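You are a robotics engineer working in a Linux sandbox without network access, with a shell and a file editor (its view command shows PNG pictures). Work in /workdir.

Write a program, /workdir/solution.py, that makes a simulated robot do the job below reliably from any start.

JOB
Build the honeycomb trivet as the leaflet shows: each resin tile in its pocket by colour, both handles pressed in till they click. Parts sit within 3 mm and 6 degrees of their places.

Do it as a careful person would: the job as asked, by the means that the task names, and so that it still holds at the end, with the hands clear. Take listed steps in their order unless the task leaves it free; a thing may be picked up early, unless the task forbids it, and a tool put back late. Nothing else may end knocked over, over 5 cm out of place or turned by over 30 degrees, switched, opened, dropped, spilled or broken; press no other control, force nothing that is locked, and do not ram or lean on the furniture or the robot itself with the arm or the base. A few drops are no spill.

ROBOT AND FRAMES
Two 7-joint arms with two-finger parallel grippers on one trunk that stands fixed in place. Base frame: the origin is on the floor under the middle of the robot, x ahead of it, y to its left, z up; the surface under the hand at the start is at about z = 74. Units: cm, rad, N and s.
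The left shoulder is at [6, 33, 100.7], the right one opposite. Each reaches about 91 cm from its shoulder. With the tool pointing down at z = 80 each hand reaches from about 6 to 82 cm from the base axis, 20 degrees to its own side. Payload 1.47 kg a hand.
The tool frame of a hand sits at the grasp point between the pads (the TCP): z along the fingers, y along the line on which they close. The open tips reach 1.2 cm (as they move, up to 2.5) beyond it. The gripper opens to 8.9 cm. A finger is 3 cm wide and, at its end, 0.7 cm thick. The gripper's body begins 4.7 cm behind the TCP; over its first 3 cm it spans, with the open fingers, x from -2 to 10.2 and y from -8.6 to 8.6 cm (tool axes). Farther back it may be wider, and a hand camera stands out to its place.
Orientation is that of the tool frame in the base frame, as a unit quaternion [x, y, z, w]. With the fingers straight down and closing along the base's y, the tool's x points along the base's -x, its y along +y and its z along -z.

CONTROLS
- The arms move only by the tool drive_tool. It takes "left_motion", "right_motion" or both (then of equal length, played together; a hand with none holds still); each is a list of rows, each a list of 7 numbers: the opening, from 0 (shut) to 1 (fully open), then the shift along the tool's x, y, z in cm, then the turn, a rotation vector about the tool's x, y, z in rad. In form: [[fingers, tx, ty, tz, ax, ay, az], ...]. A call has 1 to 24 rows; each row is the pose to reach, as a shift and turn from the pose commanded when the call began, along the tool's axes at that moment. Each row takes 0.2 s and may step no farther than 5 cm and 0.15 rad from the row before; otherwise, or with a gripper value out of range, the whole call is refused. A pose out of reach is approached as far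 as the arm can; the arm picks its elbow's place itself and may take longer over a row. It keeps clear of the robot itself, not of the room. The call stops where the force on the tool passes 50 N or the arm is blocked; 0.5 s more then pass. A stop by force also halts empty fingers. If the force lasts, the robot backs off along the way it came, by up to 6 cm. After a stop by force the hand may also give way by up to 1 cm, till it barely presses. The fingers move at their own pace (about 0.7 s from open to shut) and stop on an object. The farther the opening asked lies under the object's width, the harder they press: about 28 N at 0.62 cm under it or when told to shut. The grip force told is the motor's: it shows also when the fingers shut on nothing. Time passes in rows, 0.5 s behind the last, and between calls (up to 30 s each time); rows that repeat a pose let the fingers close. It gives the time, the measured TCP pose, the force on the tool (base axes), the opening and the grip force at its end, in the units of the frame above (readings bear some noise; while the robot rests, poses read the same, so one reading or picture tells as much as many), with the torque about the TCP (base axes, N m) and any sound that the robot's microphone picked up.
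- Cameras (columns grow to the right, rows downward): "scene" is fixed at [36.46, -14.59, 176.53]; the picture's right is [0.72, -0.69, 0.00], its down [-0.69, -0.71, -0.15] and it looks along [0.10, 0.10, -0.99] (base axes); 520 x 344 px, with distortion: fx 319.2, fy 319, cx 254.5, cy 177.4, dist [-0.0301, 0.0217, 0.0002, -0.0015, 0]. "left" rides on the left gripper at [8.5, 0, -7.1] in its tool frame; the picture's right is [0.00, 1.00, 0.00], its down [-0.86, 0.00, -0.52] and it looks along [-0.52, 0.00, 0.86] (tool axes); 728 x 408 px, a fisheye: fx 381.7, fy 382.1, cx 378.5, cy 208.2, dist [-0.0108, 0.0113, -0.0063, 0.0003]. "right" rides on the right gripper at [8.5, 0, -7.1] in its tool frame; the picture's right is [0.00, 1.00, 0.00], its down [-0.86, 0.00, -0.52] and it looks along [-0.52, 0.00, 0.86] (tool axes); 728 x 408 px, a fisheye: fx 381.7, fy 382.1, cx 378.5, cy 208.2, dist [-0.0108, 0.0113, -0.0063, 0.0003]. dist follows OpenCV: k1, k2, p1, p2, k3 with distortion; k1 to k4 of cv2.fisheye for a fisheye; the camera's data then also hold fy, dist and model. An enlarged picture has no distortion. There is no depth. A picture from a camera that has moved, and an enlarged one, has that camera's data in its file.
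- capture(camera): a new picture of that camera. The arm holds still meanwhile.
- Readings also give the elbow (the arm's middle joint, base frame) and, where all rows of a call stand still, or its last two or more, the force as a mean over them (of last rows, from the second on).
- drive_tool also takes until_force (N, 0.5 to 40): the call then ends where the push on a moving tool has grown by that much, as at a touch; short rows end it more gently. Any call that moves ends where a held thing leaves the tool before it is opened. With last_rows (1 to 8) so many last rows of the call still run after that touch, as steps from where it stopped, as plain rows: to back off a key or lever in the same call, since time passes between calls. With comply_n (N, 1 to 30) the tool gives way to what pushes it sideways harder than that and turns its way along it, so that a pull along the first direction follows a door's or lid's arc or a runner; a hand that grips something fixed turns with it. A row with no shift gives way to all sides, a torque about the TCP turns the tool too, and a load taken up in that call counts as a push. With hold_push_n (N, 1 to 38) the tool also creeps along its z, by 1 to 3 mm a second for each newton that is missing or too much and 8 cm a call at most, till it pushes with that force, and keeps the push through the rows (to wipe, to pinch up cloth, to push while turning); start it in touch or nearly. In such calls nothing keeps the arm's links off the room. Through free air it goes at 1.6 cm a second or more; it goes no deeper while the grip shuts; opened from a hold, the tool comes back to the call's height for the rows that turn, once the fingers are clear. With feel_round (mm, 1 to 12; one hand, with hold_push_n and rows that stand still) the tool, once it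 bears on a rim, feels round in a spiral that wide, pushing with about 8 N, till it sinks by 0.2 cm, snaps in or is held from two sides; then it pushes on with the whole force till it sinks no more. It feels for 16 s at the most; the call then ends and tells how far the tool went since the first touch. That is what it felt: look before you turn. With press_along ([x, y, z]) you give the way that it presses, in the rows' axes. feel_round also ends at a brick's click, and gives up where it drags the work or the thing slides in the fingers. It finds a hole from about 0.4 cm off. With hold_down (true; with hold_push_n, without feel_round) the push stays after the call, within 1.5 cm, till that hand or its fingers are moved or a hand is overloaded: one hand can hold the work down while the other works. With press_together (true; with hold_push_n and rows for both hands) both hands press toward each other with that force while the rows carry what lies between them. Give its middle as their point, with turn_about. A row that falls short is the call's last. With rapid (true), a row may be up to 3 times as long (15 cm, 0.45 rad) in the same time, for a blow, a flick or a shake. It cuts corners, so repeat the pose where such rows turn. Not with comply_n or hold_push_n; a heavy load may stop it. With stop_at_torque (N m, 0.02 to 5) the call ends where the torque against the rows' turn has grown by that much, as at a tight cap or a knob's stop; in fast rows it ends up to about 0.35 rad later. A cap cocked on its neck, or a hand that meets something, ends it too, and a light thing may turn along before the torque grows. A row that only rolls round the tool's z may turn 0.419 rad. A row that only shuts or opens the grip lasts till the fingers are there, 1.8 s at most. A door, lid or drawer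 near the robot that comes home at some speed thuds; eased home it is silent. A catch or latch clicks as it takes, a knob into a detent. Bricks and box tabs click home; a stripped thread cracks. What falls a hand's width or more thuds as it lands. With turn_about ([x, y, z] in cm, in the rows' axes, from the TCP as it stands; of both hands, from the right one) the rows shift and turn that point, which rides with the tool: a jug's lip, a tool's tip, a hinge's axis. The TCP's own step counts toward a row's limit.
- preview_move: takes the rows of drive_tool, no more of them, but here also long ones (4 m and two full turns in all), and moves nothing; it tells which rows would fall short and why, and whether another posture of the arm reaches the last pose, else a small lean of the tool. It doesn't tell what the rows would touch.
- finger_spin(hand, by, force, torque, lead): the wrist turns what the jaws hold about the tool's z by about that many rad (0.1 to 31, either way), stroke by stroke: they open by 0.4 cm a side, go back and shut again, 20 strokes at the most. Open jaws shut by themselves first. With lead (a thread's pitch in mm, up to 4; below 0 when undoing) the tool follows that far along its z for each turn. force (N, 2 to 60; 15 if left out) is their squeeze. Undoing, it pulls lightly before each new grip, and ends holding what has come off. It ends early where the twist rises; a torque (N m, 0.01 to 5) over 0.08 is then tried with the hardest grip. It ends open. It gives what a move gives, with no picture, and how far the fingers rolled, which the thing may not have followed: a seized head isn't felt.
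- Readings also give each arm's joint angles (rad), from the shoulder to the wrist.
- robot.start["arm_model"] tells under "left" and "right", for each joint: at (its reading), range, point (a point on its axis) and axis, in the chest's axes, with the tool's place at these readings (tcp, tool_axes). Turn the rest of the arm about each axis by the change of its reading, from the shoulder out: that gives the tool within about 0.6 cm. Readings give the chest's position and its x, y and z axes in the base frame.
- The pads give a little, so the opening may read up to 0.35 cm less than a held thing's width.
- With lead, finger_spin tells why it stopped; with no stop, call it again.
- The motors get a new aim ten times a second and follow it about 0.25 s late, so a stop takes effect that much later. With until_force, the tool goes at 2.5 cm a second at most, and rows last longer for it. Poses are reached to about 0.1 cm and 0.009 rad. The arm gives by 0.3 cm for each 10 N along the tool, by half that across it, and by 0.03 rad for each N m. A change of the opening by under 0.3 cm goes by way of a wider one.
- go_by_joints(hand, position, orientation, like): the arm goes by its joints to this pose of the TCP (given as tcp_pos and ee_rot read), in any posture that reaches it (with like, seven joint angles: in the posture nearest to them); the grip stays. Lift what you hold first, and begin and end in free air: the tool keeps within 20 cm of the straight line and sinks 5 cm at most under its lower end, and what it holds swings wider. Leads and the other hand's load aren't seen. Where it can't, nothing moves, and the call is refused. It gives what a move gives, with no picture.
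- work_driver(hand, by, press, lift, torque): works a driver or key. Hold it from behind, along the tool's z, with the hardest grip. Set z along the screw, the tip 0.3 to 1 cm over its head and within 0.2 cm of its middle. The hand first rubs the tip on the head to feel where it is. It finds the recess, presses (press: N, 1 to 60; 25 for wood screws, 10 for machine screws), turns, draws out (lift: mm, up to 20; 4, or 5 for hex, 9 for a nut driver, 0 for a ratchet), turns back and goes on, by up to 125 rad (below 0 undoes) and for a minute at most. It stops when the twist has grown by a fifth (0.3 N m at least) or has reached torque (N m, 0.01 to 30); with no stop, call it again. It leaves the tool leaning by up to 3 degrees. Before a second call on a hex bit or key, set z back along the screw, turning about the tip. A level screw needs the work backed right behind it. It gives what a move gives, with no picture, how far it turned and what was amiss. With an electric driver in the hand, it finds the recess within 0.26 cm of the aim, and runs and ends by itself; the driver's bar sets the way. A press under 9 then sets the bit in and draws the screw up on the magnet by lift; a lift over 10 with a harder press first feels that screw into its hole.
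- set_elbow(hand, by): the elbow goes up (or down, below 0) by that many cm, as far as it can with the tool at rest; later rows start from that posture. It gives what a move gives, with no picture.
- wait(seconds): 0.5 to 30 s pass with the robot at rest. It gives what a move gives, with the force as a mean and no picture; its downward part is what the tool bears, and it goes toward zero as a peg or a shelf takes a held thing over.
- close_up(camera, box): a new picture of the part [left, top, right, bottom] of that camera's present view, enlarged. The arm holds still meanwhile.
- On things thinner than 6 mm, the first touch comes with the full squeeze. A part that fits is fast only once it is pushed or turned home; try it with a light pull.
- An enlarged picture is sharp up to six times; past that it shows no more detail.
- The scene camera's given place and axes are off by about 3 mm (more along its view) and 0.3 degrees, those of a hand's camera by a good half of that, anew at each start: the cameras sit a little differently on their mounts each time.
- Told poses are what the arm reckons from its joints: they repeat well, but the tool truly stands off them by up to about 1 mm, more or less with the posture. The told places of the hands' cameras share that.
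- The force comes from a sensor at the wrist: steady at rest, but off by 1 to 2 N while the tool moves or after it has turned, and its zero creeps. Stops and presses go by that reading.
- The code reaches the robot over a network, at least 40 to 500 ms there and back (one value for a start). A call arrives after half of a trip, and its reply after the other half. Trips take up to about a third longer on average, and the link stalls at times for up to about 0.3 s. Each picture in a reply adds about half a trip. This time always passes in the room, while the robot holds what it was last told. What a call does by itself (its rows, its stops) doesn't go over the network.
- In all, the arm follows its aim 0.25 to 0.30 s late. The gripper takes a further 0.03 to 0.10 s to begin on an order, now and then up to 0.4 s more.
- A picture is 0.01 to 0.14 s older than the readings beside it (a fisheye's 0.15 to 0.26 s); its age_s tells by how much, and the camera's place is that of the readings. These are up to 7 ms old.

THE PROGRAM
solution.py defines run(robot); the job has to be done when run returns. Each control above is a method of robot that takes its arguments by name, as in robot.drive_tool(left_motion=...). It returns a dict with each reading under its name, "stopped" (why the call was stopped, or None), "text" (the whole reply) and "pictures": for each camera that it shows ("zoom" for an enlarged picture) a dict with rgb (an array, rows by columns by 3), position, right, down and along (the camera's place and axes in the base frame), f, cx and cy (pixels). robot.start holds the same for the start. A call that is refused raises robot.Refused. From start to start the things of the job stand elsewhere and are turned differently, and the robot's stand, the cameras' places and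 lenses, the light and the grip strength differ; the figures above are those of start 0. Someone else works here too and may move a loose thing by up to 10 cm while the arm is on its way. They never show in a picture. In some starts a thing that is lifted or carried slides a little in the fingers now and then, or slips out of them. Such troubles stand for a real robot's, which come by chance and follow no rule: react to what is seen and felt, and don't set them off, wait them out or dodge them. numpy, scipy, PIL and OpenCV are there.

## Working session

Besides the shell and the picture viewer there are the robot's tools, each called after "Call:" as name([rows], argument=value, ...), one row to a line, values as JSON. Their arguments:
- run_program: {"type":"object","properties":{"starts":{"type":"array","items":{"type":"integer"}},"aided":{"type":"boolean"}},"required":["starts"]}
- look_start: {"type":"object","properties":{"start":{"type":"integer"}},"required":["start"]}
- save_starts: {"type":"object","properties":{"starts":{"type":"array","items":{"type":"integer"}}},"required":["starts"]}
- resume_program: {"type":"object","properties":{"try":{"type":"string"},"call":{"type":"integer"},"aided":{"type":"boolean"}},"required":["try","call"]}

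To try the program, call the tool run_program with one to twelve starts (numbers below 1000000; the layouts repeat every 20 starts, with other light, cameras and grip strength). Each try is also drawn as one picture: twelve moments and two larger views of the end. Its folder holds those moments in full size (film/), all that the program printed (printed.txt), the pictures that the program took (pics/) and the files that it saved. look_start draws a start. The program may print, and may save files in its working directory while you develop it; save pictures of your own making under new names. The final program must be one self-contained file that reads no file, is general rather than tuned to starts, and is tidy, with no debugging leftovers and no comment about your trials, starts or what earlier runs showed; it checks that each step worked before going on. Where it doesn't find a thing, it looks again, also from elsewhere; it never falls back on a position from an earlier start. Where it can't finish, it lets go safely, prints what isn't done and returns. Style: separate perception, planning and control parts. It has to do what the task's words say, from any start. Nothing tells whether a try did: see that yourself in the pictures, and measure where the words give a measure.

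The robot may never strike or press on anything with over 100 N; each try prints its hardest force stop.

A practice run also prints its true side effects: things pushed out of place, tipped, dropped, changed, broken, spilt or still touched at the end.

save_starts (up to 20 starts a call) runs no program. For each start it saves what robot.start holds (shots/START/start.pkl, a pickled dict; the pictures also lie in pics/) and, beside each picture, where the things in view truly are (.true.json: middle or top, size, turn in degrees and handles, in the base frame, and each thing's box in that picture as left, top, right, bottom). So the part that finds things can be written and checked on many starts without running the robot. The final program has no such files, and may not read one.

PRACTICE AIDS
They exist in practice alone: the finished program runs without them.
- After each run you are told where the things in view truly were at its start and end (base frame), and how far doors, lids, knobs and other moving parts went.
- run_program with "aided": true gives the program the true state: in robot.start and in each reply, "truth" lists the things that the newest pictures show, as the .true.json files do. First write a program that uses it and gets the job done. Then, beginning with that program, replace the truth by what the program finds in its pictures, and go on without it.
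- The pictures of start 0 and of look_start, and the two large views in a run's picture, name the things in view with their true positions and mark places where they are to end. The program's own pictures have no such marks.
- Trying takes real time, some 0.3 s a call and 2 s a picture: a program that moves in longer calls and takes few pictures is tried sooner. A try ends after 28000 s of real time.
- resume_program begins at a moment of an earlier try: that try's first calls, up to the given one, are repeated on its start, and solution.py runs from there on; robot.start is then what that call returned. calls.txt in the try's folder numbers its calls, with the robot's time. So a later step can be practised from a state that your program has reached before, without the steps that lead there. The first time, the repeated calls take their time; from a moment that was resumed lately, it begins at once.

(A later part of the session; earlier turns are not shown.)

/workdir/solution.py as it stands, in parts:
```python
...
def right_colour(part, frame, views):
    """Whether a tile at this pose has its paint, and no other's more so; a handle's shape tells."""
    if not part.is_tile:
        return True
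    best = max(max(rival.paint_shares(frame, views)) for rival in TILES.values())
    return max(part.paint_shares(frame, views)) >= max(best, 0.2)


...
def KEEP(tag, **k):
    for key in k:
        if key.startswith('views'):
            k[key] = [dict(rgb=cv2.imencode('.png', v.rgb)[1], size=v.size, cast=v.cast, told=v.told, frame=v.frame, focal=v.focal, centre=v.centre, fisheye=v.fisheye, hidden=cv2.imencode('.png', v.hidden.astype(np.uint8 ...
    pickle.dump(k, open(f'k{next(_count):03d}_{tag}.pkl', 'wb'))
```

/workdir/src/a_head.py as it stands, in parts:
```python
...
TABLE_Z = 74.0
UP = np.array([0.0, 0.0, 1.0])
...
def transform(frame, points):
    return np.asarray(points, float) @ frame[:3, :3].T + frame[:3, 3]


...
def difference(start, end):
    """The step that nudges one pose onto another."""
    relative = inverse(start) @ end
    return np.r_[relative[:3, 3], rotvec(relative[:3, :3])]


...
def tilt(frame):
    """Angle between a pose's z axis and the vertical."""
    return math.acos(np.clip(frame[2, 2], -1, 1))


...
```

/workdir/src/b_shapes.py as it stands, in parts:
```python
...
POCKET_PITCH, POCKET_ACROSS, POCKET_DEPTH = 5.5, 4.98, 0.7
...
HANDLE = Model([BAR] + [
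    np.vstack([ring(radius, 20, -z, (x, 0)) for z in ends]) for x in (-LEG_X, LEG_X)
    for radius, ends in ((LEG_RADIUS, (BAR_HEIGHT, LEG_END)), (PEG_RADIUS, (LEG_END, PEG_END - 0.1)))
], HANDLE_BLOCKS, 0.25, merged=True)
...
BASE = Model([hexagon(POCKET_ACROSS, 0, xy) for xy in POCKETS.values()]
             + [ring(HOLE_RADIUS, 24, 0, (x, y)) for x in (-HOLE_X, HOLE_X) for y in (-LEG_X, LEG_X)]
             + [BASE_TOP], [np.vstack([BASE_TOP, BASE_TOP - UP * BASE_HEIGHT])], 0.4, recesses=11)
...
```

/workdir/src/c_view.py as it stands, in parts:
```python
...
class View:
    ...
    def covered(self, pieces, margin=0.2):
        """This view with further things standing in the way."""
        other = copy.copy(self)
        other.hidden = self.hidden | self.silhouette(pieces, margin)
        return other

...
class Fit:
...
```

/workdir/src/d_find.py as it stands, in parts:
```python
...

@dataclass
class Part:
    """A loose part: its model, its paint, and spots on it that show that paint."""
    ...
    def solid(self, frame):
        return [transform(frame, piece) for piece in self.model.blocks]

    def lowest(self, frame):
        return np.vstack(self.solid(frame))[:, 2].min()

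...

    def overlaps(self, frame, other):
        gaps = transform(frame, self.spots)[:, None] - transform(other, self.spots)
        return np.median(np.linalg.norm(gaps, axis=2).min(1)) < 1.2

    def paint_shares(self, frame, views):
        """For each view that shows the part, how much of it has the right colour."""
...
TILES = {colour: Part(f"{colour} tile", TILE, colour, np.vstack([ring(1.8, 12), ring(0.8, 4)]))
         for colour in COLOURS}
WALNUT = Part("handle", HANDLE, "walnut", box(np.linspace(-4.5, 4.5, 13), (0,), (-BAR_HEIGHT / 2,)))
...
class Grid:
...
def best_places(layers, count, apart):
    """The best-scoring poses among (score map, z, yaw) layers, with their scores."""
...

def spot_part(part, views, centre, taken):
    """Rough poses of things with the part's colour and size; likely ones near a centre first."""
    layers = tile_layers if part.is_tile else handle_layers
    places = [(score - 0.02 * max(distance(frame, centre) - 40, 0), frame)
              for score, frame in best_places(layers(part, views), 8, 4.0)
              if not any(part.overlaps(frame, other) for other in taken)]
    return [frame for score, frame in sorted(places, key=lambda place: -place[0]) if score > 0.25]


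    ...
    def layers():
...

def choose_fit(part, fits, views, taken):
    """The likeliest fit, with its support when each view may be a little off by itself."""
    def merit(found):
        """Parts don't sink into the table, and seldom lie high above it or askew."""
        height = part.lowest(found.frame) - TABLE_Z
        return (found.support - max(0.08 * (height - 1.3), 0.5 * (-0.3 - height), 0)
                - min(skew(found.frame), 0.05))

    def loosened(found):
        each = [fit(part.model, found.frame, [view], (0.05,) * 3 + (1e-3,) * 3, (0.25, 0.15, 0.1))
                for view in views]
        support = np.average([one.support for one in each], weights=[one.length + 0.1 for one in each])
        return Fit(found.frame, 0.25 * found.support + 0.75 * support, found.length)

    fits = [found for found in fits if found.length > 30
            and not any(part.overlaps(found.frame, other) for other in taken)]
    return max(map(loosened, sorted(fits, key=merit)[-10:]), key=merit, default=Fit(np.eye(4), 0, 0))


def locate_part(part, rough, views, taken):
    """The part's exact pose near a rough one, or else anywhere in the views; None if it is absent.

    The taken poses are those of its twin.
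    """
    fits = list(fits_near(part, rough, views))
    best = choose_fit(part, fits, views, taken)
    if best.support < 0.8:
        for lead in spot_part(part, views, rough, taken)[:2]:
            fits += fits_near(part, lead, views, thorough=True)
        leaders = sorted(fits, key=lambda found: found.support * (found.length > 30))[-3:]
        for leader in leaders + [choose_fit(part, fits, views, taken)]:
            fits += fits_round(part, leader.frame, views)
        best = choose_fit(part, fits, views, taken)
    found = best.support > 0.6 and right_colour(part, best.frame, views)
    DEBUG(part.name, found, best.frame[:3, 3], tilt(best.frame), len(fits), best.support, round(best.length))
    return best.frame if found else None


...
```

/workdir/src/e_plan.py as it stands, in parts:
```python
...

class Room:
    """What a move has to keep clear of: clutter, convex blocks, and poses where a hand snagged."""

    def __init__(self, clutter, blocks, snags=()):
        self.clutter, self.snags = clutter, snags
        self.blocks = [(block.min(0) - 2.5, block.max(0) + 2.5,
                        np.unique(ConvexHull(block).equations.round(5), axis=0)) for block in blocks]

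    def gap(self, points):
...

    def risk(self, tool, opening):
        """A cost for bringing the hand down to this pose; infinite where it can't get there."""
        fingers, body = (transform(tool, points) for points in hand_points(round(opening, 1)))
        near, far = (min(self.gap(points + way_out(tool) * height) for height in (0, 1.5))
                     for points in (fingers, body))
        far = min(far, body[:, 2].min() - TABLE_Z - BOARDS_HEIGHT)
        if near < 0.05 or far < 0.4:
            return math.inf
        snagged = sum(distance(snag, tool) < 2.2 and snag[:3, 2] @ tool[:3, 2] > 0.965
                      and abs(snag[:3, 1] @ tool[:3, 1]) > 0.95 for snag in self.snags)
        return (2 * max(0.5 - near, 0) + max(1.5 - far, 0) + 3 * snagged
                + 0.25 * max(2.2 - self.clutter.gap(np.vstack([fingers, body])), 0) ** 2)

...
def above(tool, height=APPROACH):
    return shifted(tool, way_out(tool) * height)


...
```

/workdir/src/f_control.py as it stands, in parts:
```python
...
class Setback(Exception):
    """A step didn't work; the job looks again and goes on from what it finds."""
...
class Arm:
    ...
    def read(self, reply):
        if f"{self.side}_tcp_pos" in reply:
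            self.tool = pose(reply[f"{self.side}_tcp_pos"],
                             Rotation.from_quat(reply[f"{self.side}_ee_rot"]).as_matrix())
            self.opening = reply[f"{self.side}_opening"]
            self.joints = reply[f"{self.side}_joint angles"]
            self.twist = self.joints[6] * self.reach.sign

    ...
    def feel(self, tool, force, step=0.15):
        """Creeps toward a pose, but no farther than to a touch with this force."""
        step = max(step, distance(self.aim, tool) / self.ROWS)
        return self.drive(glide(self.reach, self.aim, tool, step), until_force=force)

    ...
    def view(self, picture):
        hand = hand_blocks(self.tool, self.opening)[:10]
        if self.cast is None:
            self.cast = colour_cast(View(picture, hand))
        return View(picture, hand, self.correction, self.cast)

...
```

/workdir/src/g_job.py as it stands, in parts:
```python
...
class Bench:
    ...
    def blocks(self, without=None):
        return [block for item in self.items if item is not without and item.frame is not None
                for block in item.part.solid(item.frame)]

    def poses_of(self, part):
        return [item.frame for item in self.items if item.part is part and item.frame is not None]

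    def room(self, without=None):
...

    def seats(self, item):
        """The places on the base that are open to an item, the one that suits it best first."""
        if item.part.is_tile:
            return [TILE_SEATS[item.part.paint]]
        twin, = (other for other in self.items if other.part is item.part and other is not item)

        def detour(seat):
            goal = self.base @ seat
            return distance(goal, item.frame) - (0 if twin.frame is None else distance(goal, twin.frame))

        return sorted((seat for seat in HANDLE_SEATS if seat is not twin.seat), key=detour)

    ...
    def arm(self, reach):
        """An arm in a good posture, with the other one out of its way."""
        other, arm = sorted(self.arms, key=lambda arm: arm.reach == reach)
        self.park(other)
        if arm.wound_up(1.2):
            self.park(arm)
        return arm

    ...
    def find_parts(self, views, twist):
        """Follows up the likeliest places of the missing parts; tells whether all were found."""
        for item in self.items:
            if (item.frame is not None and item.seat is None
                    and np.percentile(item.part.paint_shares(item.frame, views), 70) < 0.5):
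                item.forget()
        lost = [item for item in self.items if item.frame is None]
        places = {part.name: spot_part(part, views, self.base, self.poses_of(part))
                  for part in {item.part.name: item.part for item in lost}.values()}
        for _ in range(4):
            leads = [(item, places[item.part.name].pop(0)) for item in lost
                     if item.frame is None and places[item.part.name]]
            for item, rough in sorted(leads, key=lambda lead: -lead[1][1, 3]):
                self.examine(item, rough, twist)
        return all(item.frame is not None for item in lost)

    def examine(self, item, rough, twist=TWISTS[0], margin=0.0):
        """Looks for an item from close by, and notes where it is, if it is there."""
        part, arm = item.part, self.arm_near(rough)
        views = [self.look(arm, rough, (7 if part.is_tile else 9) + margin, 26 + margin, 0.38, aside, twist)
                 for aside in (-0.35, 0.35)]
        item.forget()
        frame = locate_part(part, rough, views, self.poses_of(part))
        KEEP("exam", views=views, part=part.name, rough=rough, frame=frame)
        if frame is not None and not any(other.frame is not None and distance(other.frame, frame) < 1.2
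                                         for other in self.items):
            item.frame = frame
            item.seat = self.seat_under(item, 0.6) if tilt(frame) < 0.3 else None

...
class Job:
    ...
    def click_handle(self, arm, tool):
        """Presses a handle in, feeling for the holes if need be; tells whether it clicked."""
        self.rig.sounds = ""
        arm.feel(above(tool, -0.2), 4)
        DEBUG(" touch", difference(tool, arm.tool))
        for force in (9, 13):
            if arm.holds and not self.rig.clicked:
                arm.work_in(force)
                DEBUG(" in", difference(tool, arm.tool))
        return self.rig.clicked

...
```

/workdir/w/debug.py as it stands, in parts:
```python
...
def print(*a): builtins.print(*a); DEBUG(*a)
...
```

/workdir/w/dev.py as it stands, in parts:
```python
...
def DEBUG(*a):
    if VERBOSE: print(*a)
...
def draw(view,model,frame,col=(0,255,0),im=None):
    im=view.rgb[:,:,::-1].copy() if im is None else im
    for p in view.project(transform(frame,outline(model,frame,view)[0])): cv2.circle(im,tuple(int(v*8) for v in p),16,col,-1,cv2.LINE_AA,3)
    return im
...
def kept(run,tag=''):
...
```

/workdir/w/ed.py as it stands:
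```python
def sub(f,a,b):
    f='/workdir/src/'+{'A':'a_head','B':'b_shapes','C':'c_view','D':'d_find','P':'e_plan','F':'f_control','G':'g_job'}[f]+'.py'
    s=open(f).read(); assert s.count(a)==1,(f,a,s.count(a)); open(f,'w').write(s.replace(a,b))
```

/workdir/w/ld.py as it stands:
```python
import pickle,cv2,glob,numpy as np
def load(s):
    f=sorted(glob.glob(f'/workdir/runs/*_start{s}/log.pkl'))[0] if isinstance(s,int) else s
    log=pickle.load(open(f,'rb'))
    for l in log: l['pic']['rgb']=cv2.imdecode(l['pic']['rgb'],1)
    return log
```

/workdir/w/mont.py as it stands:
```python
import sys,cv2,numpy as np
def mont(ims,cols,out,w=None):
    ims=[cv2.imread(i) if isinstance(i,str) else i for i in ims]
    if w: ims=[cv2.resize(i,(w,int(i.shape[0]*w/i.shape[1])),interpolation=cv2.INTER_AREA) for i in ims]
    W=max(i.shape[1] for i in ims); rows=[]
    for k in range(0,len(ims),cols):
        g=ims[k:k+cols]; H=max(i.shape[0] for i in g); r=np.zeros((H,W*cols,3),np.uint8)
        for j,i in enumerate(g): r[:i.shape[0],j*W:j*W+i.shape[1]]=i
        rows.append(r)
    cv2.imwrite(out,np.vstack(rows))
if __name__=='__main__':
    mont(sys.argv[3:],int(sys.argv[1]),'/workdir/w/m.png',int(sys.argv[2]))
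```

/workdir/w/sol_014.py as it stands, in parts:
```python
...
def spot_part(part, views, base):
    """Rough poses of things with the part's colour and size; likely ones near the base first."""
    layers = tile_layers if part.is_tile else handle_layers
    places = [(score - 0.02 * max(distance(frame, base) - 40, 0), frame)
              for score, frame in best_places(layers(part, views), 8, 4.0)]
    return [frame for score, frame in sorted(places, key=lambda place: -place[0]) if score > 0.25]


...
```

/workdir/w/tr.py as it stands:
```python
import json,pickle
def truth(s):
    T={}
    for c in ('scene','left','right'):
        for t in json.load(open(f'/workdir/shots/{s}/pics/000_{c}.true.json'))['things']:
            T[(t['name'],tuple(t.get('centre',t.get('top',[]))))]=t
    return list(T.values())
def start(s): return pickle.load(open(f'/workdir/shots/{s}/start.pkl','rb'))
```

View /workdir/w/m.png

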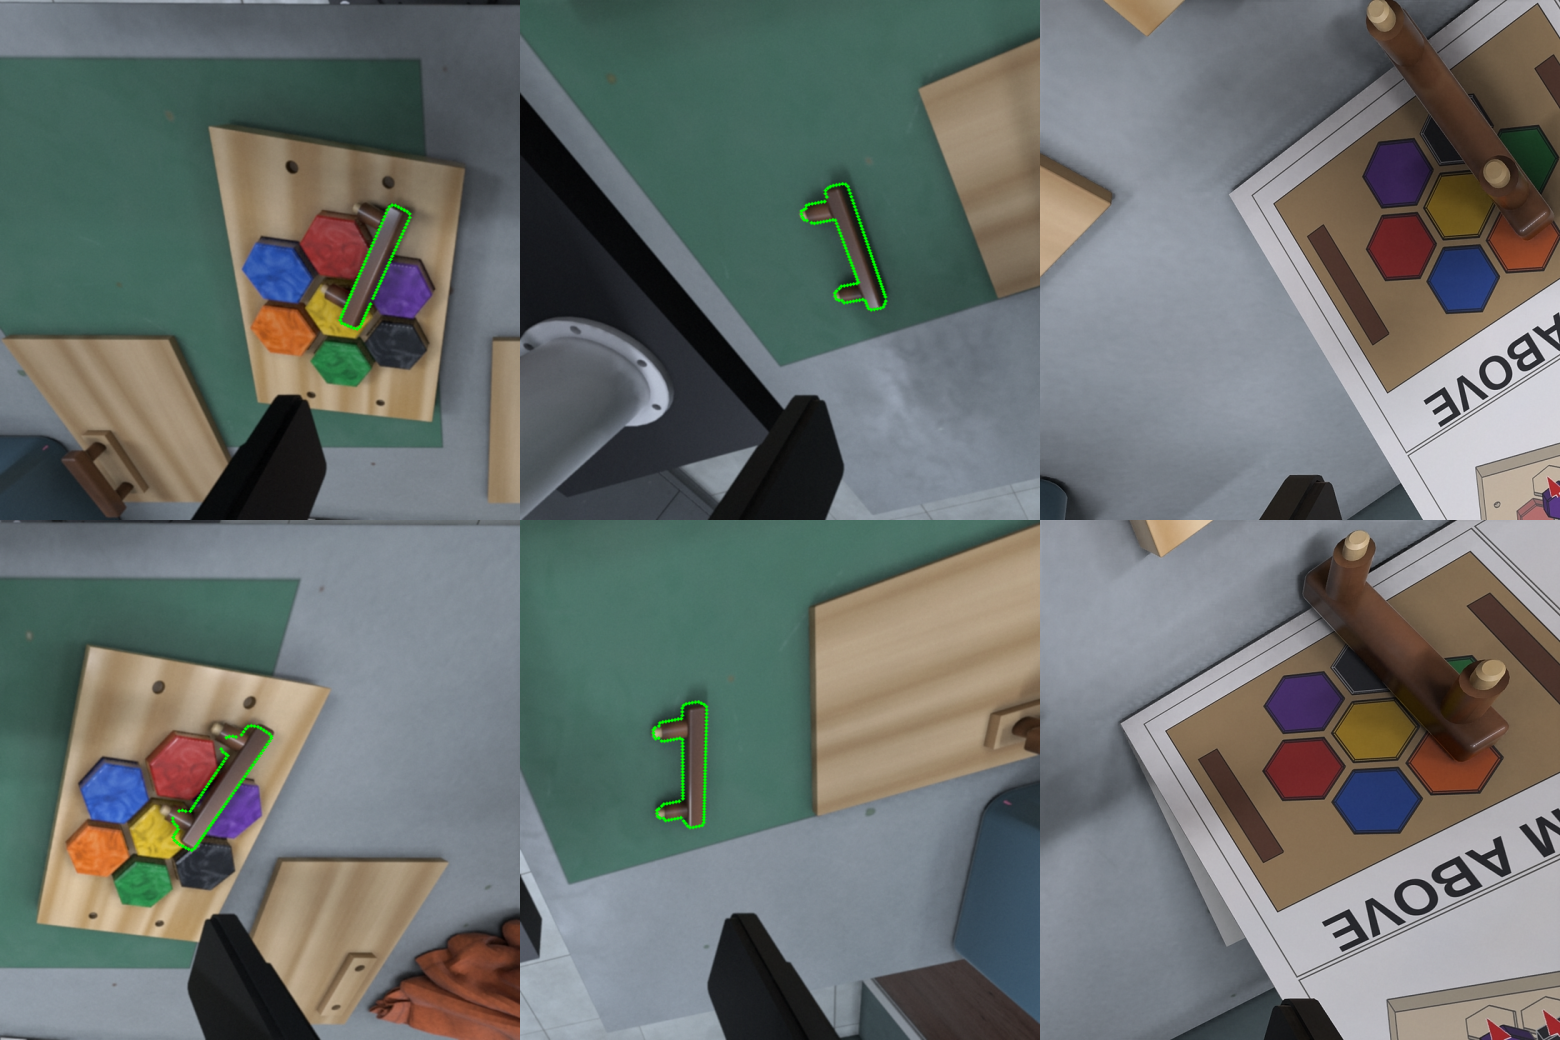

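```bash
cd /workdir/w; cat > x1.py <<'EOF'
from ed import sub
sub('B','''@dataclass
class Model:''','''class Solids:
    """Convex blocks, each given by its corners."""

    RANGE = 2.5

    def __init__(self, blocks):
        self.blocks = [(block.min(0) - self.RANGE, block.max(0) + self.RANGE,
                        np.unique(ConvexHull(block).equations.round(5), axis=0)) for block in blocks]

    def gap(self, points):
        """Distance to the nearest block; below zero inside one, infinite far from all."""
        gap = math.inf
        for low, high, faces in self.blocks:
            near = points[((points > low) & (points < high)).all(1)]
            gap = (near @ faces[:, :3].T + faces[:, 3]).max(1).min(initial=gap)
        return gap


@dataclass
class Model:''')
s=open('/workdir/src/e_plan.py').read()
a=s.index('class Room:'); b=s.index('    def risk(')
s=s[:a]+'''class Room(Solids):
    """What a move has to keep clear of: clutter, blocks, and poses where a hand snagged."""

    def __init__(self, clutter, blocks, snags=()):
        super().__init__(blocks)
        self.clutter, self.snags = clutter, snags

'''+s[b:]
open('/workdir/src/e_plan.py','w').write(s)
sub('D','''def choose_fit(part, fits, views, taken):''','''def choose_fit(part, fits, views, taken, trivet):''')
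sub('D','''        """Parts don't sink into the table, and seldom lie high above it or askew."""
        height = part.lowest(found.frame) - TABLE_Z
''','''        """Parts don't sink into the table or the trivet, and seldom lie high above or askew."""
        corners = np.vstack(part.solid(found.frame))
        height = min(corners[:, 2].min() - TABLE_Z, trivet.gap(corners))
''')
s=open('/workdir/src/d_find.py').read()
s=s.replace('choose_fit(part, fits, views, taken)','choose_fit(part, fits, views, taken, trivet)')
open('/workdir/src/d_find.py','w').write(s)
sub('D','''def locate_part(part, rough, views, taken):''','''def locate_part(part, rough, views, taken, trivet):''')
sub('D','''    The taken poses are those of its twin.
''','''    The taken poses are those of its twin; the trivet is the solids that it may lie on.
''')
sub('G','''locate_part(part, rough, views, self.poses_of(part))''','''locate_part(part, rough, views, self.poses_of(part), self.trivet())''')
sub('G','''    def seats(self, item):''','''    def trivet(self):
        """The base up to its pockets' floors, with the parts that are home."""
        return Solids([transform(self.base, BASE.blocks[0]) - UP * POCKET_DEPTH] + [
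            block for item in self.items if item.home for block in item.part.solid(item.frame)])

    def seats(self, item):''')
sub('G','''        arm.feel(above(tool, -0.2), 4)
        DEBUG(" touch", difference(tool, arm.tool))
''','''        touched = arm.feel(above(tool, -0.35), 4)["stopped"]
        DEBUG(" touch", difference(tool, arm.tool), bool(touched))
        if not (touched or self.rig.clicked):
            raise Setback("the handle's pegs met nothing")
''')
EOF
python x1.py
cat > t33.py <<'EOF'
import dev
from dev import *
log=[]
dev.DEBUG=lambda *a: log.append(a)
for r in sys.argv[1:]:
    C=[(int(f.split('/')[-1][1:4]),f) for f in sorted(glob.glob(f'/workdir/runs/{r}/k*_check.pkl'))]
    for k in kept(r,'exam'):
        o=k['frame']; n=int(k['file'][1:4])
        if n<13: continue
        c=pickle.load(open(([f for m,f in C if m<n] or [C[0][1]])[-1],'rb')); base=c['base']
        seats=[(nm,s) for nm,s in c['seats'] if nm!=k['part'] or nm=='handle'] if C[0][0]<n else []
        part=WALNUT if k['part']=='handle' else TILES[k['part'].split()[0]]
        tv=Solids([transform(base,BASE.blocks[0])-UP*POCKET_DEPTH]+[b for nm,s in seats for b in (WALNUT if nm=='handle' else TILES['red']).solid(base@s)])
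        t=time.time(); f=locate_part(part,k['rough'],k['views'],[base@s for nm,s in seats if nm==k['part']],tv); a=log[-1]
        print(r,k['file'][:4],a[0].split()[0],a[1],a[2].round(2),'tilt %.2f n %d sup %.2f len %d'%a[3:], 'old',None if o is None else '%.2f/%.2f'%(np.linalg.norm(o[:3,3]-a[2]),tilt(o)),'%.0fs'%(time.time()-t),flush=True)
EOF
(OMP_NUM_THREADS=1 timeout 560 python t33.py 019_start428 019_start437 019_start434 018_start518 016_start313 014_start209 > a.out 2>&1 &) ; OMP_NUM_THREADS=1 timeout 560 python t33.py 019_start430 019_start436 019_start421 019_start422 013_start107 > b.out 2>&1; while pgrep -f t33.py >/dev/null; do sleep 3; done; cat a.out b.out
```

```text
019_start428 k035 handle True [36.21  0.86 78.65] tilt 1.37 n 160 sup 0.69 len 62 old 0.81/0.18 13s
019_start428 k041 handle True [ 36.42 -30.08  74.58] tilt 1.66 n 160 sup 0.73 len 60 old 0.00/1.66 14s
019_start428 k048 handle True [ 61.6  -34.95  79.66] tilt 0.00 n 28 sup 0.94 len 46 old 0.00/0.00 2s
019_start437 k035 handle True [ 49.4  -15.23  78.38] tilt 1.55 n 160 sup 0.89 len 57 old 0.00/1.55 17s
019_start437 k036 handle True [ 49.41 -15.23  78.41] tilt 1.57 n 28 sup 0.91 len 60 old 0.00/1.57 3s
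019_start437 k043 handle True [52.58 -4.29 77.48] tilt 1.53 n 112 sup 0.90 len 61 old 0.00/1.53 12s
019_start437 k044 handle True [52.6  -4.3  77.43] tilt 1.57 n 28 sup 0.86 len 62 old 0.00/1.57 3s
019_start437 k046 handle True [35.96  9.96 74.81] tilt 1.57 n 160 sup 0.80 len 60 old 0.00/1.57 18s
019_start434 k034 handle True [62.91 28.38 75.74] tilt 1.57 n 160 sup 0.82 len 66 old 0.00/1.57 15s
019_start434 k035 handle True [62.88 28.4  75.74] tilt 1.57 n 28 sup 0.88 len 62 old 0.00/1.57 3s
019_start434 k042 handle True [58.14  8.2  77.14] tilt 1.73 n 160 sup 0.85 len 40 old 2.54/0.52 16s
019_start434 k043 handle True [56.16 10.18 76.94] tilt 2.98 n 112 sup 0.67 len 47 old 1.91/0.25 11s
019_start434 k045 handle False [84.78 29.03 75.93] tilt 1.71 n 160 sup 0.46 len 31 old None 12s
019_start434 k048 handle True [37.31 -4.54 74.89] tilt 1.57 n 28 sup 0.90 len 62 old 0.00/1.57 2s
018_start518 k013 yellow True [59.15 23.46 76.94] tilt 0.00 n 79 sup 0.81 len 71 old 0.00/0.00 5s
018_start518 k014 yellow True [59.15 23.47 76.93] tilt 0.01 n 19 sup 0.89 len 67 old 0.00/0.01 2s
018_start518 k035 green True [62.64 12.72 78.6 ] tilt 0.00 n 19 sup 0.88 len 67 old 0.00/0.00 2s
018_start518 k044 handle True [68.19 18.16 74.46] tilt 3.02 n 112 sup 0.75 len 45 old 0.00/3.02 10s
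018_start518 k045 handle True [68.2  18.19 74.09] tilt 3.14 n 112 sup 0.74 len 48 old 0.01/3.13 11s
018_start518 k047 handle True [42.17  0.57 74.9 ] tilt 1.58 n 28 sup 0.91 len 60 old 0.00/1.58 2s
018_start518 k049 handle True [40.48  1.28 74.84] tilt 1.62 n 160 sup 0.82 len 64 old 0.00/1.62 14s
018_start518 k050 handle True [40.46  1.35 74.86] tilt 1.57 n 28 sup 0.82 len 64 old 0.14/1.51 2s
018_start518 k052 handle True [39.21  0.7  74.55] tilt 1.71 n 160 sup 0.71 len 63 old 0.00/1.71 13s
016_start313 k031 black True [ 78.15 -29.22  76.  ] tilt 0.00 n 19 sup 0.88 len 68 old 0.00/0.00 2s
014_start209 k013 yellow True [62.55 17.03 76.94] tilt 0.00 n 19 sup 0.96 len 67 old 0.00/0.00 2s
014_start209 k015 yellow True [62.06 10.04 76.04] tilt 0.01 n 79 sup 0.93 len 57 old None 5s
014_start209 k018 yellow True [62.06 10.06 76.06] tilt 0.01 n 19 sup 0.97 len 67 old 0.01/0.01 2s
014_start209 k020 yellow True [69.2   5.57 76.02] tilt 0.01 n 103 sup 0.87 len 47 old None 6s
014_start209 k023 yellow True [69.19  5.59 76.  ] tilt 0.00 n 19 sup 0.91 len 67 old 0.02/0.02 2s
014_start209 k028 orange True [37.08 18.12 76.06] tilt 0.00 n 19 sup 0.96 len 67 old 0.00/0.00 2s
019_start430 k014 yellow True [50.98  9.68 76.1 ] tilt 0.00 n 103 sup 0.89 len 47 old 0.00/0.00 6s
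019_start430 k015 yellow True [50.99  9.8  76.06] tilt 0.00 n 19 sup 0.94 len 67 old 0.00/0.00 2s
019_start430 k036 green False [48.54 -3.63 77.54] tilt 0.04 n 79 sup 0.61 len 67 old None 4s
019_start430 k039 green True [41.91 15.23 76.47] tilt 0.20 n 19 sup 0.97 len 68 old 0.00/0.20 2s
019_start430 k044 handle True [52.59  0.28 78.05] tilt 1.58 n 112 sup 0.68 len 56 old 0.00/1.58 10s
019_start430 k045 handle True [52.62  0.44 78.22] tilt 1.56 n 28 sup 0.91 len 60 old 0.00/1.56 2s
019_start430 k052 handle True [47.87  9.3  74.88] tilt 1.57 n 160 sup 0.83 len 60 old 0.00/1.57 15s
019_start430 k053 handle True [47.86  9.32 74.89] tilt 1.57 n 28 sup 0.92 len 59 old 0.00/1.57 3s
019_start430 k055 handle True [46.77  3.35 78.7 ] tilt 1.58 n 160 sup 0.77 len 64 old 0.00/1.58 18s
019_start436 k019 blue True [ 66.94 -20.17  76.94] tilt 0.00 n 19 sup 0.98 len 67 old 0.00/0.00 2s
019_start436 k025 red True [77.49  2.19 76.01] tilt 0.00 n 103 sup 0.86 len 61 old 0.00/0.00 7s
019_start436 k026 red True [77.48  2.23 76.02] tilt 0.00 n 19 sup 0.87 len 66 old 0.00/0.00 2s
019_start436 k038 green True [54.2   9.05 78.66] tilt 0.01 n 79 sup 0.82 len 47 old 0.00/0.01 5s
019_start436 k039 green True [54.18  9.03 78.62] tilt 0.02 n 19 sup 0.85 len 67 old 0.00/0.02 2s
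019_start436 k044 handle True [ 72.97 -20.03  75.73] tilt 1.57 n 160 sup 0.79 len 64 old 0.00/1.57 15s
019_start436 k045 handle True [ 72.97 -20.05  75.76] tilt 1.57 n 28 sup 0.92 len 62 old 0.00/1.57 2s
019_start436 k052 handle True [65.47 18.6  78.87] tilt 0.01 n 28 sup 0.97 len 43 old 0.00/0.01 2s
019_start421 k034 handle True [ 41.8  -12.32  77.17] tilt 1.49 n 112 sup 0.80 len 62 old 0.00/1.49 12s
019_start421 k035 handle True [ 41.82 -12.32  77.15] tilt 1.47 n 160 sup 0.89 len 62 old 0.00/1.47 16s
019_start421 k042 handle True [61.32 25.95 79.69] tilt 0.00 n 28 sup 0.94 len 45 old 0.00/0.00 2s
019_start422 k037 handle True [33.53  0.66 73.98] tilt 3.14 n 112 sup 0.71 len 41 old 0.00/3.14 10s
019_start422 k038 handle True [33.53  0.69 73.98] tilt 3.14 n 28 sup 0.93 len 48 old 0.00/3.14 2s
019_start422 k041 handle True [ 60.05 -24.    75.78] tilt 1.57 n 160 sup 0.92 len 57 old 0.00/1.57 14s
019_start422 k042 handle True [ 60.05 -23.99  75.71] tilt 1.57 n 28 sup 0.93 len 57 old 0.00/1.57 2s
019_start422 k044 handle True [42.05 -3.63 74.82] tilt 1.57 n 28 sup 0.84 len 60 old 0.00/1.57 2s
013_start107 k033 green True [46.67 -3.22 78.48] tilt 0.23 n 19 sup 0.96 len 67 old 0.00/0.23 2s
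013_start107 k037 green True [46.97 -3.4  78.43] tilt 0.21 n 19 sup 0.92 len 68 old 0.00/0.21 2s
```

```bash
cd /workdir/w; awk '/INJECT seat/{f=1} f' ../runs/019_start434/debug.txt | cut -c1-130; python - <<'EOF'
from dev import *
K=[k for k in kept('019_start434','exam') if k['file'][:4] in ('k042','k043','k045')]
cols=[]
for k in K:
    cols.append(np.vstack([cv2.resize(draw(v,HANDLE,k['frame']) if k['frame'] is not None else v.rgb[...,::-1],(480,480),interpolation=cv2.INTER_AREA) for v in k['views']]))
cv2.imwrite('m.png',np.hstack(cols))
EOF
```

```text
INJECT seat [36.79  5.9  80.21]
Setback: injected drop.
handle True [56.2   8.57 78.75] 0.52 160 0.84 34
handle True [55.8   9.76 78.77] 0.25 112 0.68 44
> handle left lean 0.25 0.0 0.42
 pre [ 0.02  0.14 -0.03  0.   -0.    0.02] 0.47 20
Setback: the handle isn't where it was.
handle False [84.78 29.03 75.93] 1.71 160 0.46 31
 base [ 0.01  0.01 -0.02] 0.99 160
handle True [37.31 -4.54 74.89] 1.57 28 0.9 62
> handle left lean 0.42 0.0 0.0
 pre [-0.   -0.09 -0.03 -0.   -0.   -0.  ] 0.94 20
 grip 1.4 [-0.07 -0.03 -0.01]
 held [-0.11 -0.    0.11 -0.   -0.01 -0.01] 0.98 14
 pre [-0.07  0.07  0.02  0.   -0.01  0.01] 1.0 16
 grip 1.6 [ 0.01  0.02 -0.03]
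 held [ 0.04  0.02 -0.04 -0.    0.   -0.  ] 0.94 4
 base [-0.05  0.01 -0.01] 0.99 74
  ~ drive_tool snap stopped in row 9 (right hand): the force on the tool changed by as much as was asked; the commanded pose now l
 touch [-0.   -0.01 -0.08 -0.    0.    0.  ]
 base [ 0.04 -0.02  0.  ] 1.0 147
The trivet is built.
```

View /workdir/w/m.png

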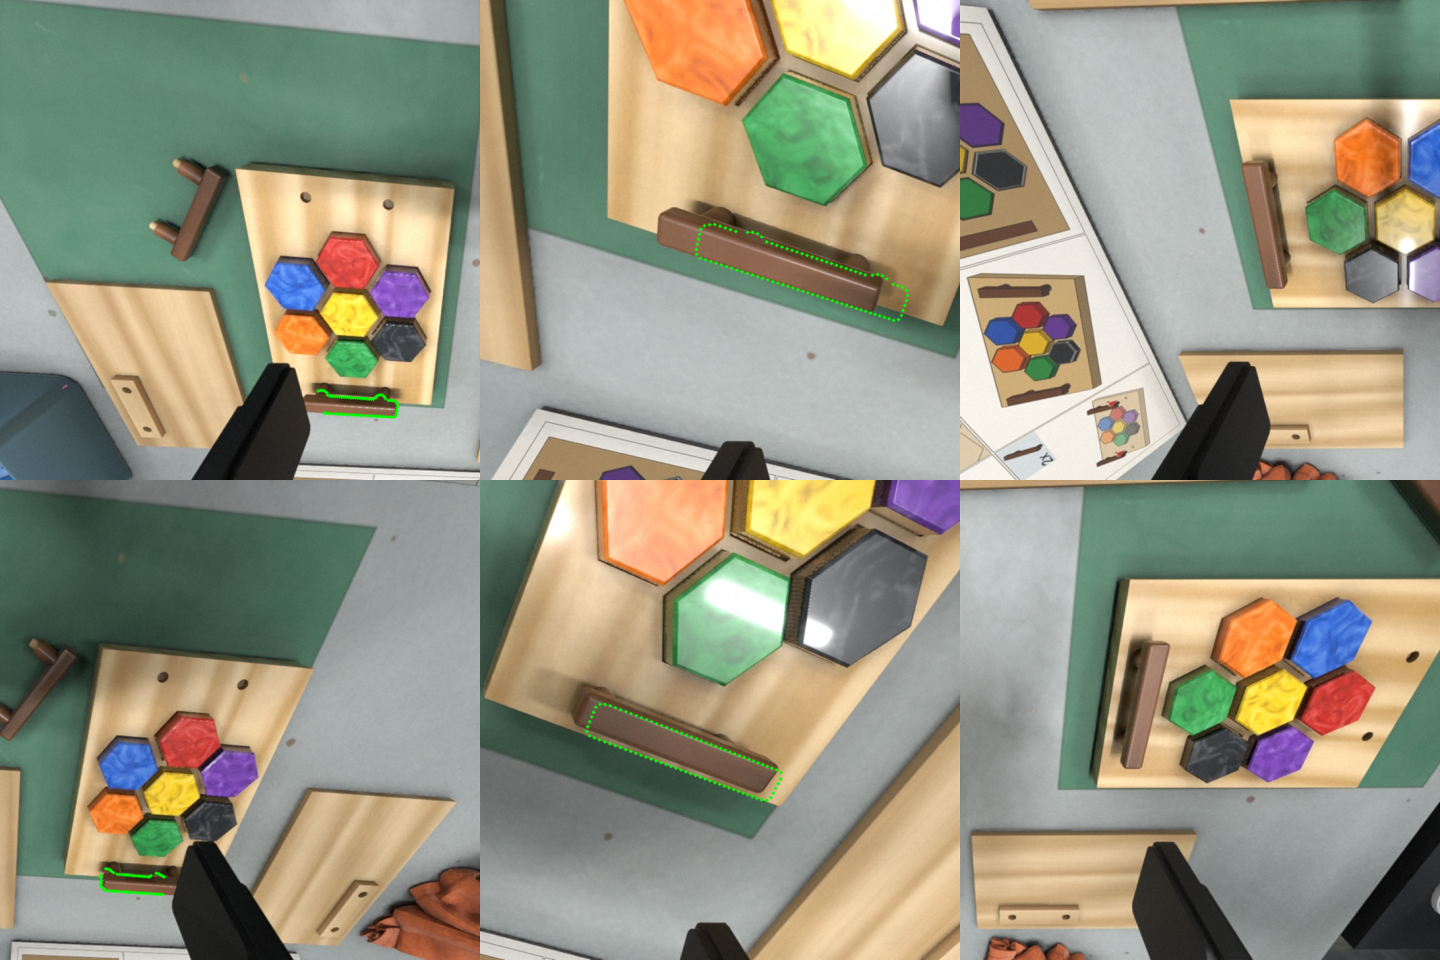

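```bash
cd /workdir/w; cat > x1.py <<'EOF'
from ed import sub
s=open('/workdir/src/d_find.py').read()
s=s.replace('views, taken, trivet)','views, trivet)')
open('/workdir/src/d_find.py','w').write(s)
sub('D','''    def overlaps(self, frame, other):
        gaps = transform(frame, self.spots)[:, None] - transform(other, self.spots)
        return np.median(np.linalg.norm(gaps, axis=2).min(1)) < 1.2

''','')
sub('D','''def spot_part(part, views, centre, taken):''','''def spot_part(part, views, centre):''')
sub('D','''              for score, frame in best_places(layers(part, views), 8, 4.0)
              if not any(part.overlaps(frame, other) for other in taken)]''','''              for score, frame in best_places(layers(part, views), 8, 4.0)]''')
sub('D','''    fits = [found for found in fits if found.length > 30
            and not any(part.overlaps(found.frame, other) for other in taken)]
    return max(map(loosened, sorted(fits, key=merit)[-10:]), key=merit, default=Fit(np.eye(4), 0, 0))''','''    fits = sorted((found for found in fits if found.length > 30), key=merit)
    return max(map(loosened, fits[-10:]), key=merit, default=Fit(np.eye(4), 0, 0))''')
sub('D','''    """The part's exact pose near a rough one, or else anywhere in the views; None if it is absent.

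    The taken poses are those of its twin; the trivet is the solids that it may lie on.
    """''','''    """The part's exact pose near a rough one, or else anywhere in the views; None if absent."""''')
sub('D','''spot_part(part, views, rough, taken)''','''spot_part(part, views, rough)''')
sub('G','''    def poses_of(self, part):
        return [item.frame for item in self.items if item.part is part and item.frame is not None]
''','''    def hiding_twins(self, part, views):
        """The views without the parts of this kind that are accounted for."""
        twins = [block for item in self.items if item.part is part and item.frame is not None
                 for block in part.solid(item.frame)]
        return [view.covered(twins, 0.4) if twins else view for view in views]
''')
sub('G','''spot_part(part, views, self.base, self.poses_of(part))''','''spot_part(part, self.hiding_twins(part, views), self.base)''')
sub('G','''locate_part(part, rough, views, self.poses_of(part), self.trivet())''','''locate_part(part, rough, self.hiding_twins(part, views), self.trivet())''')
EOF
python x1.py
sed -i "s/f=locate_part(part,k\['rough'\],k\['views'\],\[base@s for nm,s in seats if nm==k\['part'\]\],tv)/f=locate_part(part,k['rough'],[v.covered([b for nm,s in seats if nm==k['part'] for b in part.solid(base@s)],0.4) for v in k['views']],tv)/" t33.py
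(OMP_NUM_THREADS=1 timeout 560 python t33.py 019_start434 018_start518 > a.out 2>&1 &) ; OMP_NUM_THREADS=1 timeout 560 python t33.py 019_start437 019_start430 > b.out 2>&1; while pgrep -f t33.py >/dev/null; do sleep 3; done; cat a.out b.out | grep handle
```

```text
019_start434 k034 handle True [62.91 28.38 75.74] tilt 1.57 n 160 sup 0.82 len 66 old 0.00/1.57 12s
019_start434 k035 handle True [62.88 28.4  75.74] tilt 1.57 n 28 sup 0.88 len 62 old 0.00/1.57 2s
019_start434 k042 handle True [37.31 -4.58 74.8 ] tilt 1.57 n 112 sup 0.76 len 56 old 23.35/0.52 9s
019_start434 k043 handle False [56.19  9.66 80.49] tilt 1.84 n 64 sup 0.44 len 32 old 1.77/0.25 4s
019_start434 k045 handle True [57.07 10.76 75.75] tilt 2.89 n 160 sup 0.61 len 32 old None 10s
019_start434 k048 handle True [37.31 -4.54 74.89] tilt 1.57 n 28 sup 0.90 len 62 old 0.00/1.57 2s
018_start518 k044 handle True [68.   18.17 74.51] tilt 3.11 n 112 sup 0.86 len 32 old 0.19/3.02 8s
018_start518 k045 handle True [68.19 18.19 74.09] tilt 3.14 n 28 sup 0.90 len 36 old 0.01/3.13 2s
018_start518 k047 handle True [42.17  0.57 74.9 ] tilt 1.58 n 28 sup 0.91 len 60 old 0.00/1.58 2s
018_start518 k049 handle True [40.48  1.28 74.84] tilt 1.62 n 112 sup 0.82 len 64 old 0.00/1.62 9s
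018_start518 k050 handle True [40.46  1.35 74.86] tilt 1.57 n 28 sup 0.82 len 64 old 0.14/1.51 2s
018_start518 k052 handle True [39.21  0.7  74.55] tilt 1.71 n 112 sup 0.71 len 63 old 0.00/1.71 8s
019_start437 k035 handle True [ 49.4  -15.23  78.38] tilt 1.55 n 160 sup 0.89 len 57 old 0.00/1.55 13s
019_start437 k036 handle True [ 49.41 -15.23  78.41] tilt 1.57 n 28 sup 0.91 len 60 old 0.00/1.57 2s
019_start437 k043 handle True [52.58 -4.29 77.48] tilt 1.53 n 112 sup 0.90 len 61 old 0.00/1.53 9s
019_start437 k044 handle True [52.6  -4.3  77.43] tilt 1.57 n 28 sup 0.86 len 62 old 0.00/1.57 2s
019_start437 k046 handle True [35.96  9.96 74.81] tilt 1.57 n 160 sup 0.80 len 60 old 0.00/1.57 13s
019_start430 k044 handle True [52.59  0.28 78.05] tilt 1.58 n 112 sup 0.68 len 56 old 0.00/1.58 9s
019_start430 k045 handle True [52.62  0.44 78.22] tilt 1.56 n 28 sup 0.91 len 60 old 0.00/1.56 2s
019_start430 k052 handle True [47.87  9.3  74.88] tilt 1.57 n 160 sup 0.83 len 60 old 0.00/1.57 11s
019_start430 k053 handle True [47.86  9.32 74.89] tilt 1.57 n 28 sup 0.92 len 59 old 0.00/1.57 2s
019_start430 k055 handle True [46.77  3.35 78.7 ] tilt 1.58 n 160 sup 0.77 len 64 old 0.00/1.58 10s
```

```bash
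cd /workdir/w; cat > x1.py <<'EOF'
from ed import sub
sub('D','''    found = best.support > 0.6 and right_colour(part, best.frame, views)
''','''    found = (best.support > 0.6 and best.support * best.length > 25
             and right_colour(part, best.frame, views))
''')
EOF
python x1.py; cd ..; cat > release.sh <<'EOF'
cd /workdir; cat src/[a-z]_*.py | grep -v -E '^\s*(DEBUG|KEEP)\(' > solution.py; python -m py_compile solution.py
EOF
sh release.sh; grep -n -E "DEBUG|KEEP" solution.py; awk 'length>100{print FILENAME": "FNR": "length": "$0}' src/*.py | grep -v -E "DEBUG|KEEP"; python -m pyflakes solution.py 2>&1 | head; python - <<'EOF'
import ast,re,collections
s=open('/workdir/solution.py').read(); t=ast.parse(s)
names=set()
for n in ast.walk(t):
    if isinstance(n,(ast.FunctionDef,ast.ClassDef)): names.add(n.name)
    if isinstance(n,ast.Name) and isinstance(n.ctx,ast.Store): names.add(n.id)
    if isinstance(n,ast.Attribute) and isinstance(n.ctx,ast.Store): names.add(n.attr)
    if isinstance(n,ast.arg): names.add(n.arg)
    if isinstance(n,ast.alias): names.add(n.asname or n.name)
c=collections.Counter(re.findall(r'\w+',s))
print([n for n in names if c[n]<2])
EOF
```

```text
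src/b_shapes.py: 41: 101:                         np.unique(ConvexHull(block).equations.round(5), axis=0)) for block in blocks]
src/b_shapes.py: 99: 101:     for radius, ends in ((LEG_RADIUS, (BAR_HEIGHT, LEG_END)), (PEG_RADIUS, (LEG_END, PEG_END - 0.1)))
src/b_shapes.py: 103: 101:              + [ring(HOLE_RADIUS, 24, 0, (x, y)) for x in (-HOLE_X, HOLE_X) for y in (-LEG_X, LEG_X)]
src/c_view.py: 183: 101:     trust[:len(weights)] = weights / (1 + (values[0, :len(weights)] / softness) ** 2) / softness ** 2
src/d_find.py: 9: 107:     "orange": [(-48, 11, (0.7, 9), ANY), (-36, 11, (0.44, 9), (0.15, 9)), (-29, 11, (0.25, 9), (0.22, 9))],
src/d_find.py: 17: 104:     "laundry": [(155, 32, (0.08, 9), (-9, -0.25)), (140, 15, (0.25, 9), ANY), (23, 15, (0.15, 9), ANY)],
src/d_find.py: 80: 102:                 shares.append(likeness(sample(view.features, pixels[None, shown]), self.paint).mean())
src/d_find.py: 96: 102:         self.xy = np.stack(np.meshgrid(np.arange(*xs, cell), np.arange(*ys, cell), indexing="ij"), -1)
src/d_find.py: 165: 106:             halves = [mean_over(seen, (abs(x - middle) < 2.4) & (abs(y) < 0.6)) for middle in (-2.4, 2.4)]
src/d_find.py: 273: 101:         frames = [pose(transform(rough, middle), rotation) @ pose(-middle) for rotation in rotations]
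src/d_find.py: 339: 103:         support = np.average([one.support for one in each], weights=[one.length + 0.1 for one in each])
src/e_plan.py: 164: 109:                 cloud[:, 2].min() > TABLE_Z + BOARDS_HEIGHT + 1 and room.is_clear(cloud) for cloud in swept):
src/e_plan.py: 165: 102:             return [first] * (distance(start, first) > 0) + [last] * (distance(last, end) > 0) + [end]
src/e_plan.py: 198: 105:             yield Grip(tool, TILE_ACROSS, slack, cost + (1 + cost) * abs(lean) + 0.4 * (slack < 1), drop)
src/e_plan.py: 216: 102:         yield Grip(pose(point, rotation) @ inverse(pose(corner)), 2 * LEG_RADIUS, 1.4, 2.1 - 5 * lean)
src/e_plan.py: 225: 107:         yield Grip(pose(point, rotation) @ pose(-UP * tip_reach(2 * LEG_RADIUS)), 2 * LEG_RADIUS, 1.4, 0.5)
src/e_plan.py: 265: 109:                 if transform(like, pads)[:, 2].min() > min(part.lowest(like) + 0.1, TABLE_Z + BOARDS_HEIGHT)]
src/e_plan.py: 272: 102:         taking, source = best_frame(reach, room_at_source or room, choices([frame]), grip, grip.slack)
src/e_plan.py: 300: 105:             taking = plan_move([taker], room, part, meeting, goals, Room(room.clutter, hand, room.snags))
src/e_plan.py: 312: 108:     poses = [pose(rotation=turn(z=yaw) @ turn(x=roll)) for roll in ((math.pi / 2, 2.15) if fallen else (0,))
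src/e_plan.py: 316: 102:         move = plan_move(reaches, room, part, frame, goals, grips=lifting_grips() if fallen else None)
src/e_plan.py: 328: 103:         grip = Grip(pose(rotation=tool_rotation(0, lean)) @ inverse(pose(corner)), 0.0, 0.0, abs(lean))
src/f_control.py: 133: 103:         self.rig.call("go_by_joints", hand=self.side, position=rest[:3, 3].tolist(), like=self.POSTURE,
src/g_job.py: 76: 105:             return distance(goal, item.frame) - (0 if twin.frame is None else distance(goal, twin.frame))
src/g_job.py: 141: 101:                 self.travel(arm, pose((x, y * reach.sign, z), tool_rotation(yaw * reach.sign, lean)))
src/g_job.py: 206: 108:         views = [self.look(arm, rough, (7 if part.is_tile else 9) + margin, 26 + margin, 0.38, aside, twist)
src/g_job.py: 211: 103:         if frame is not None and not any(other.frame is not None and distance(other.frame, frame) < 1.2
src/g_job.py: 414: 107:                 if self.lower_tile(arm, tool, drop) if item.part.is_tile else self.click_handle(arm, tool):
src/g_job.py: 440: 104:         reaches = [arm.reach for arm in sorted(self.rig.arms, key=lambda arm: distance(arm.tool, goal))]
src/g_job.py: 501: 102:             return (not item.part.is_tile, item.frame is None or not item.part.has_fallen(item.frame))
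python3.13: No module named pyflakes
[]
```

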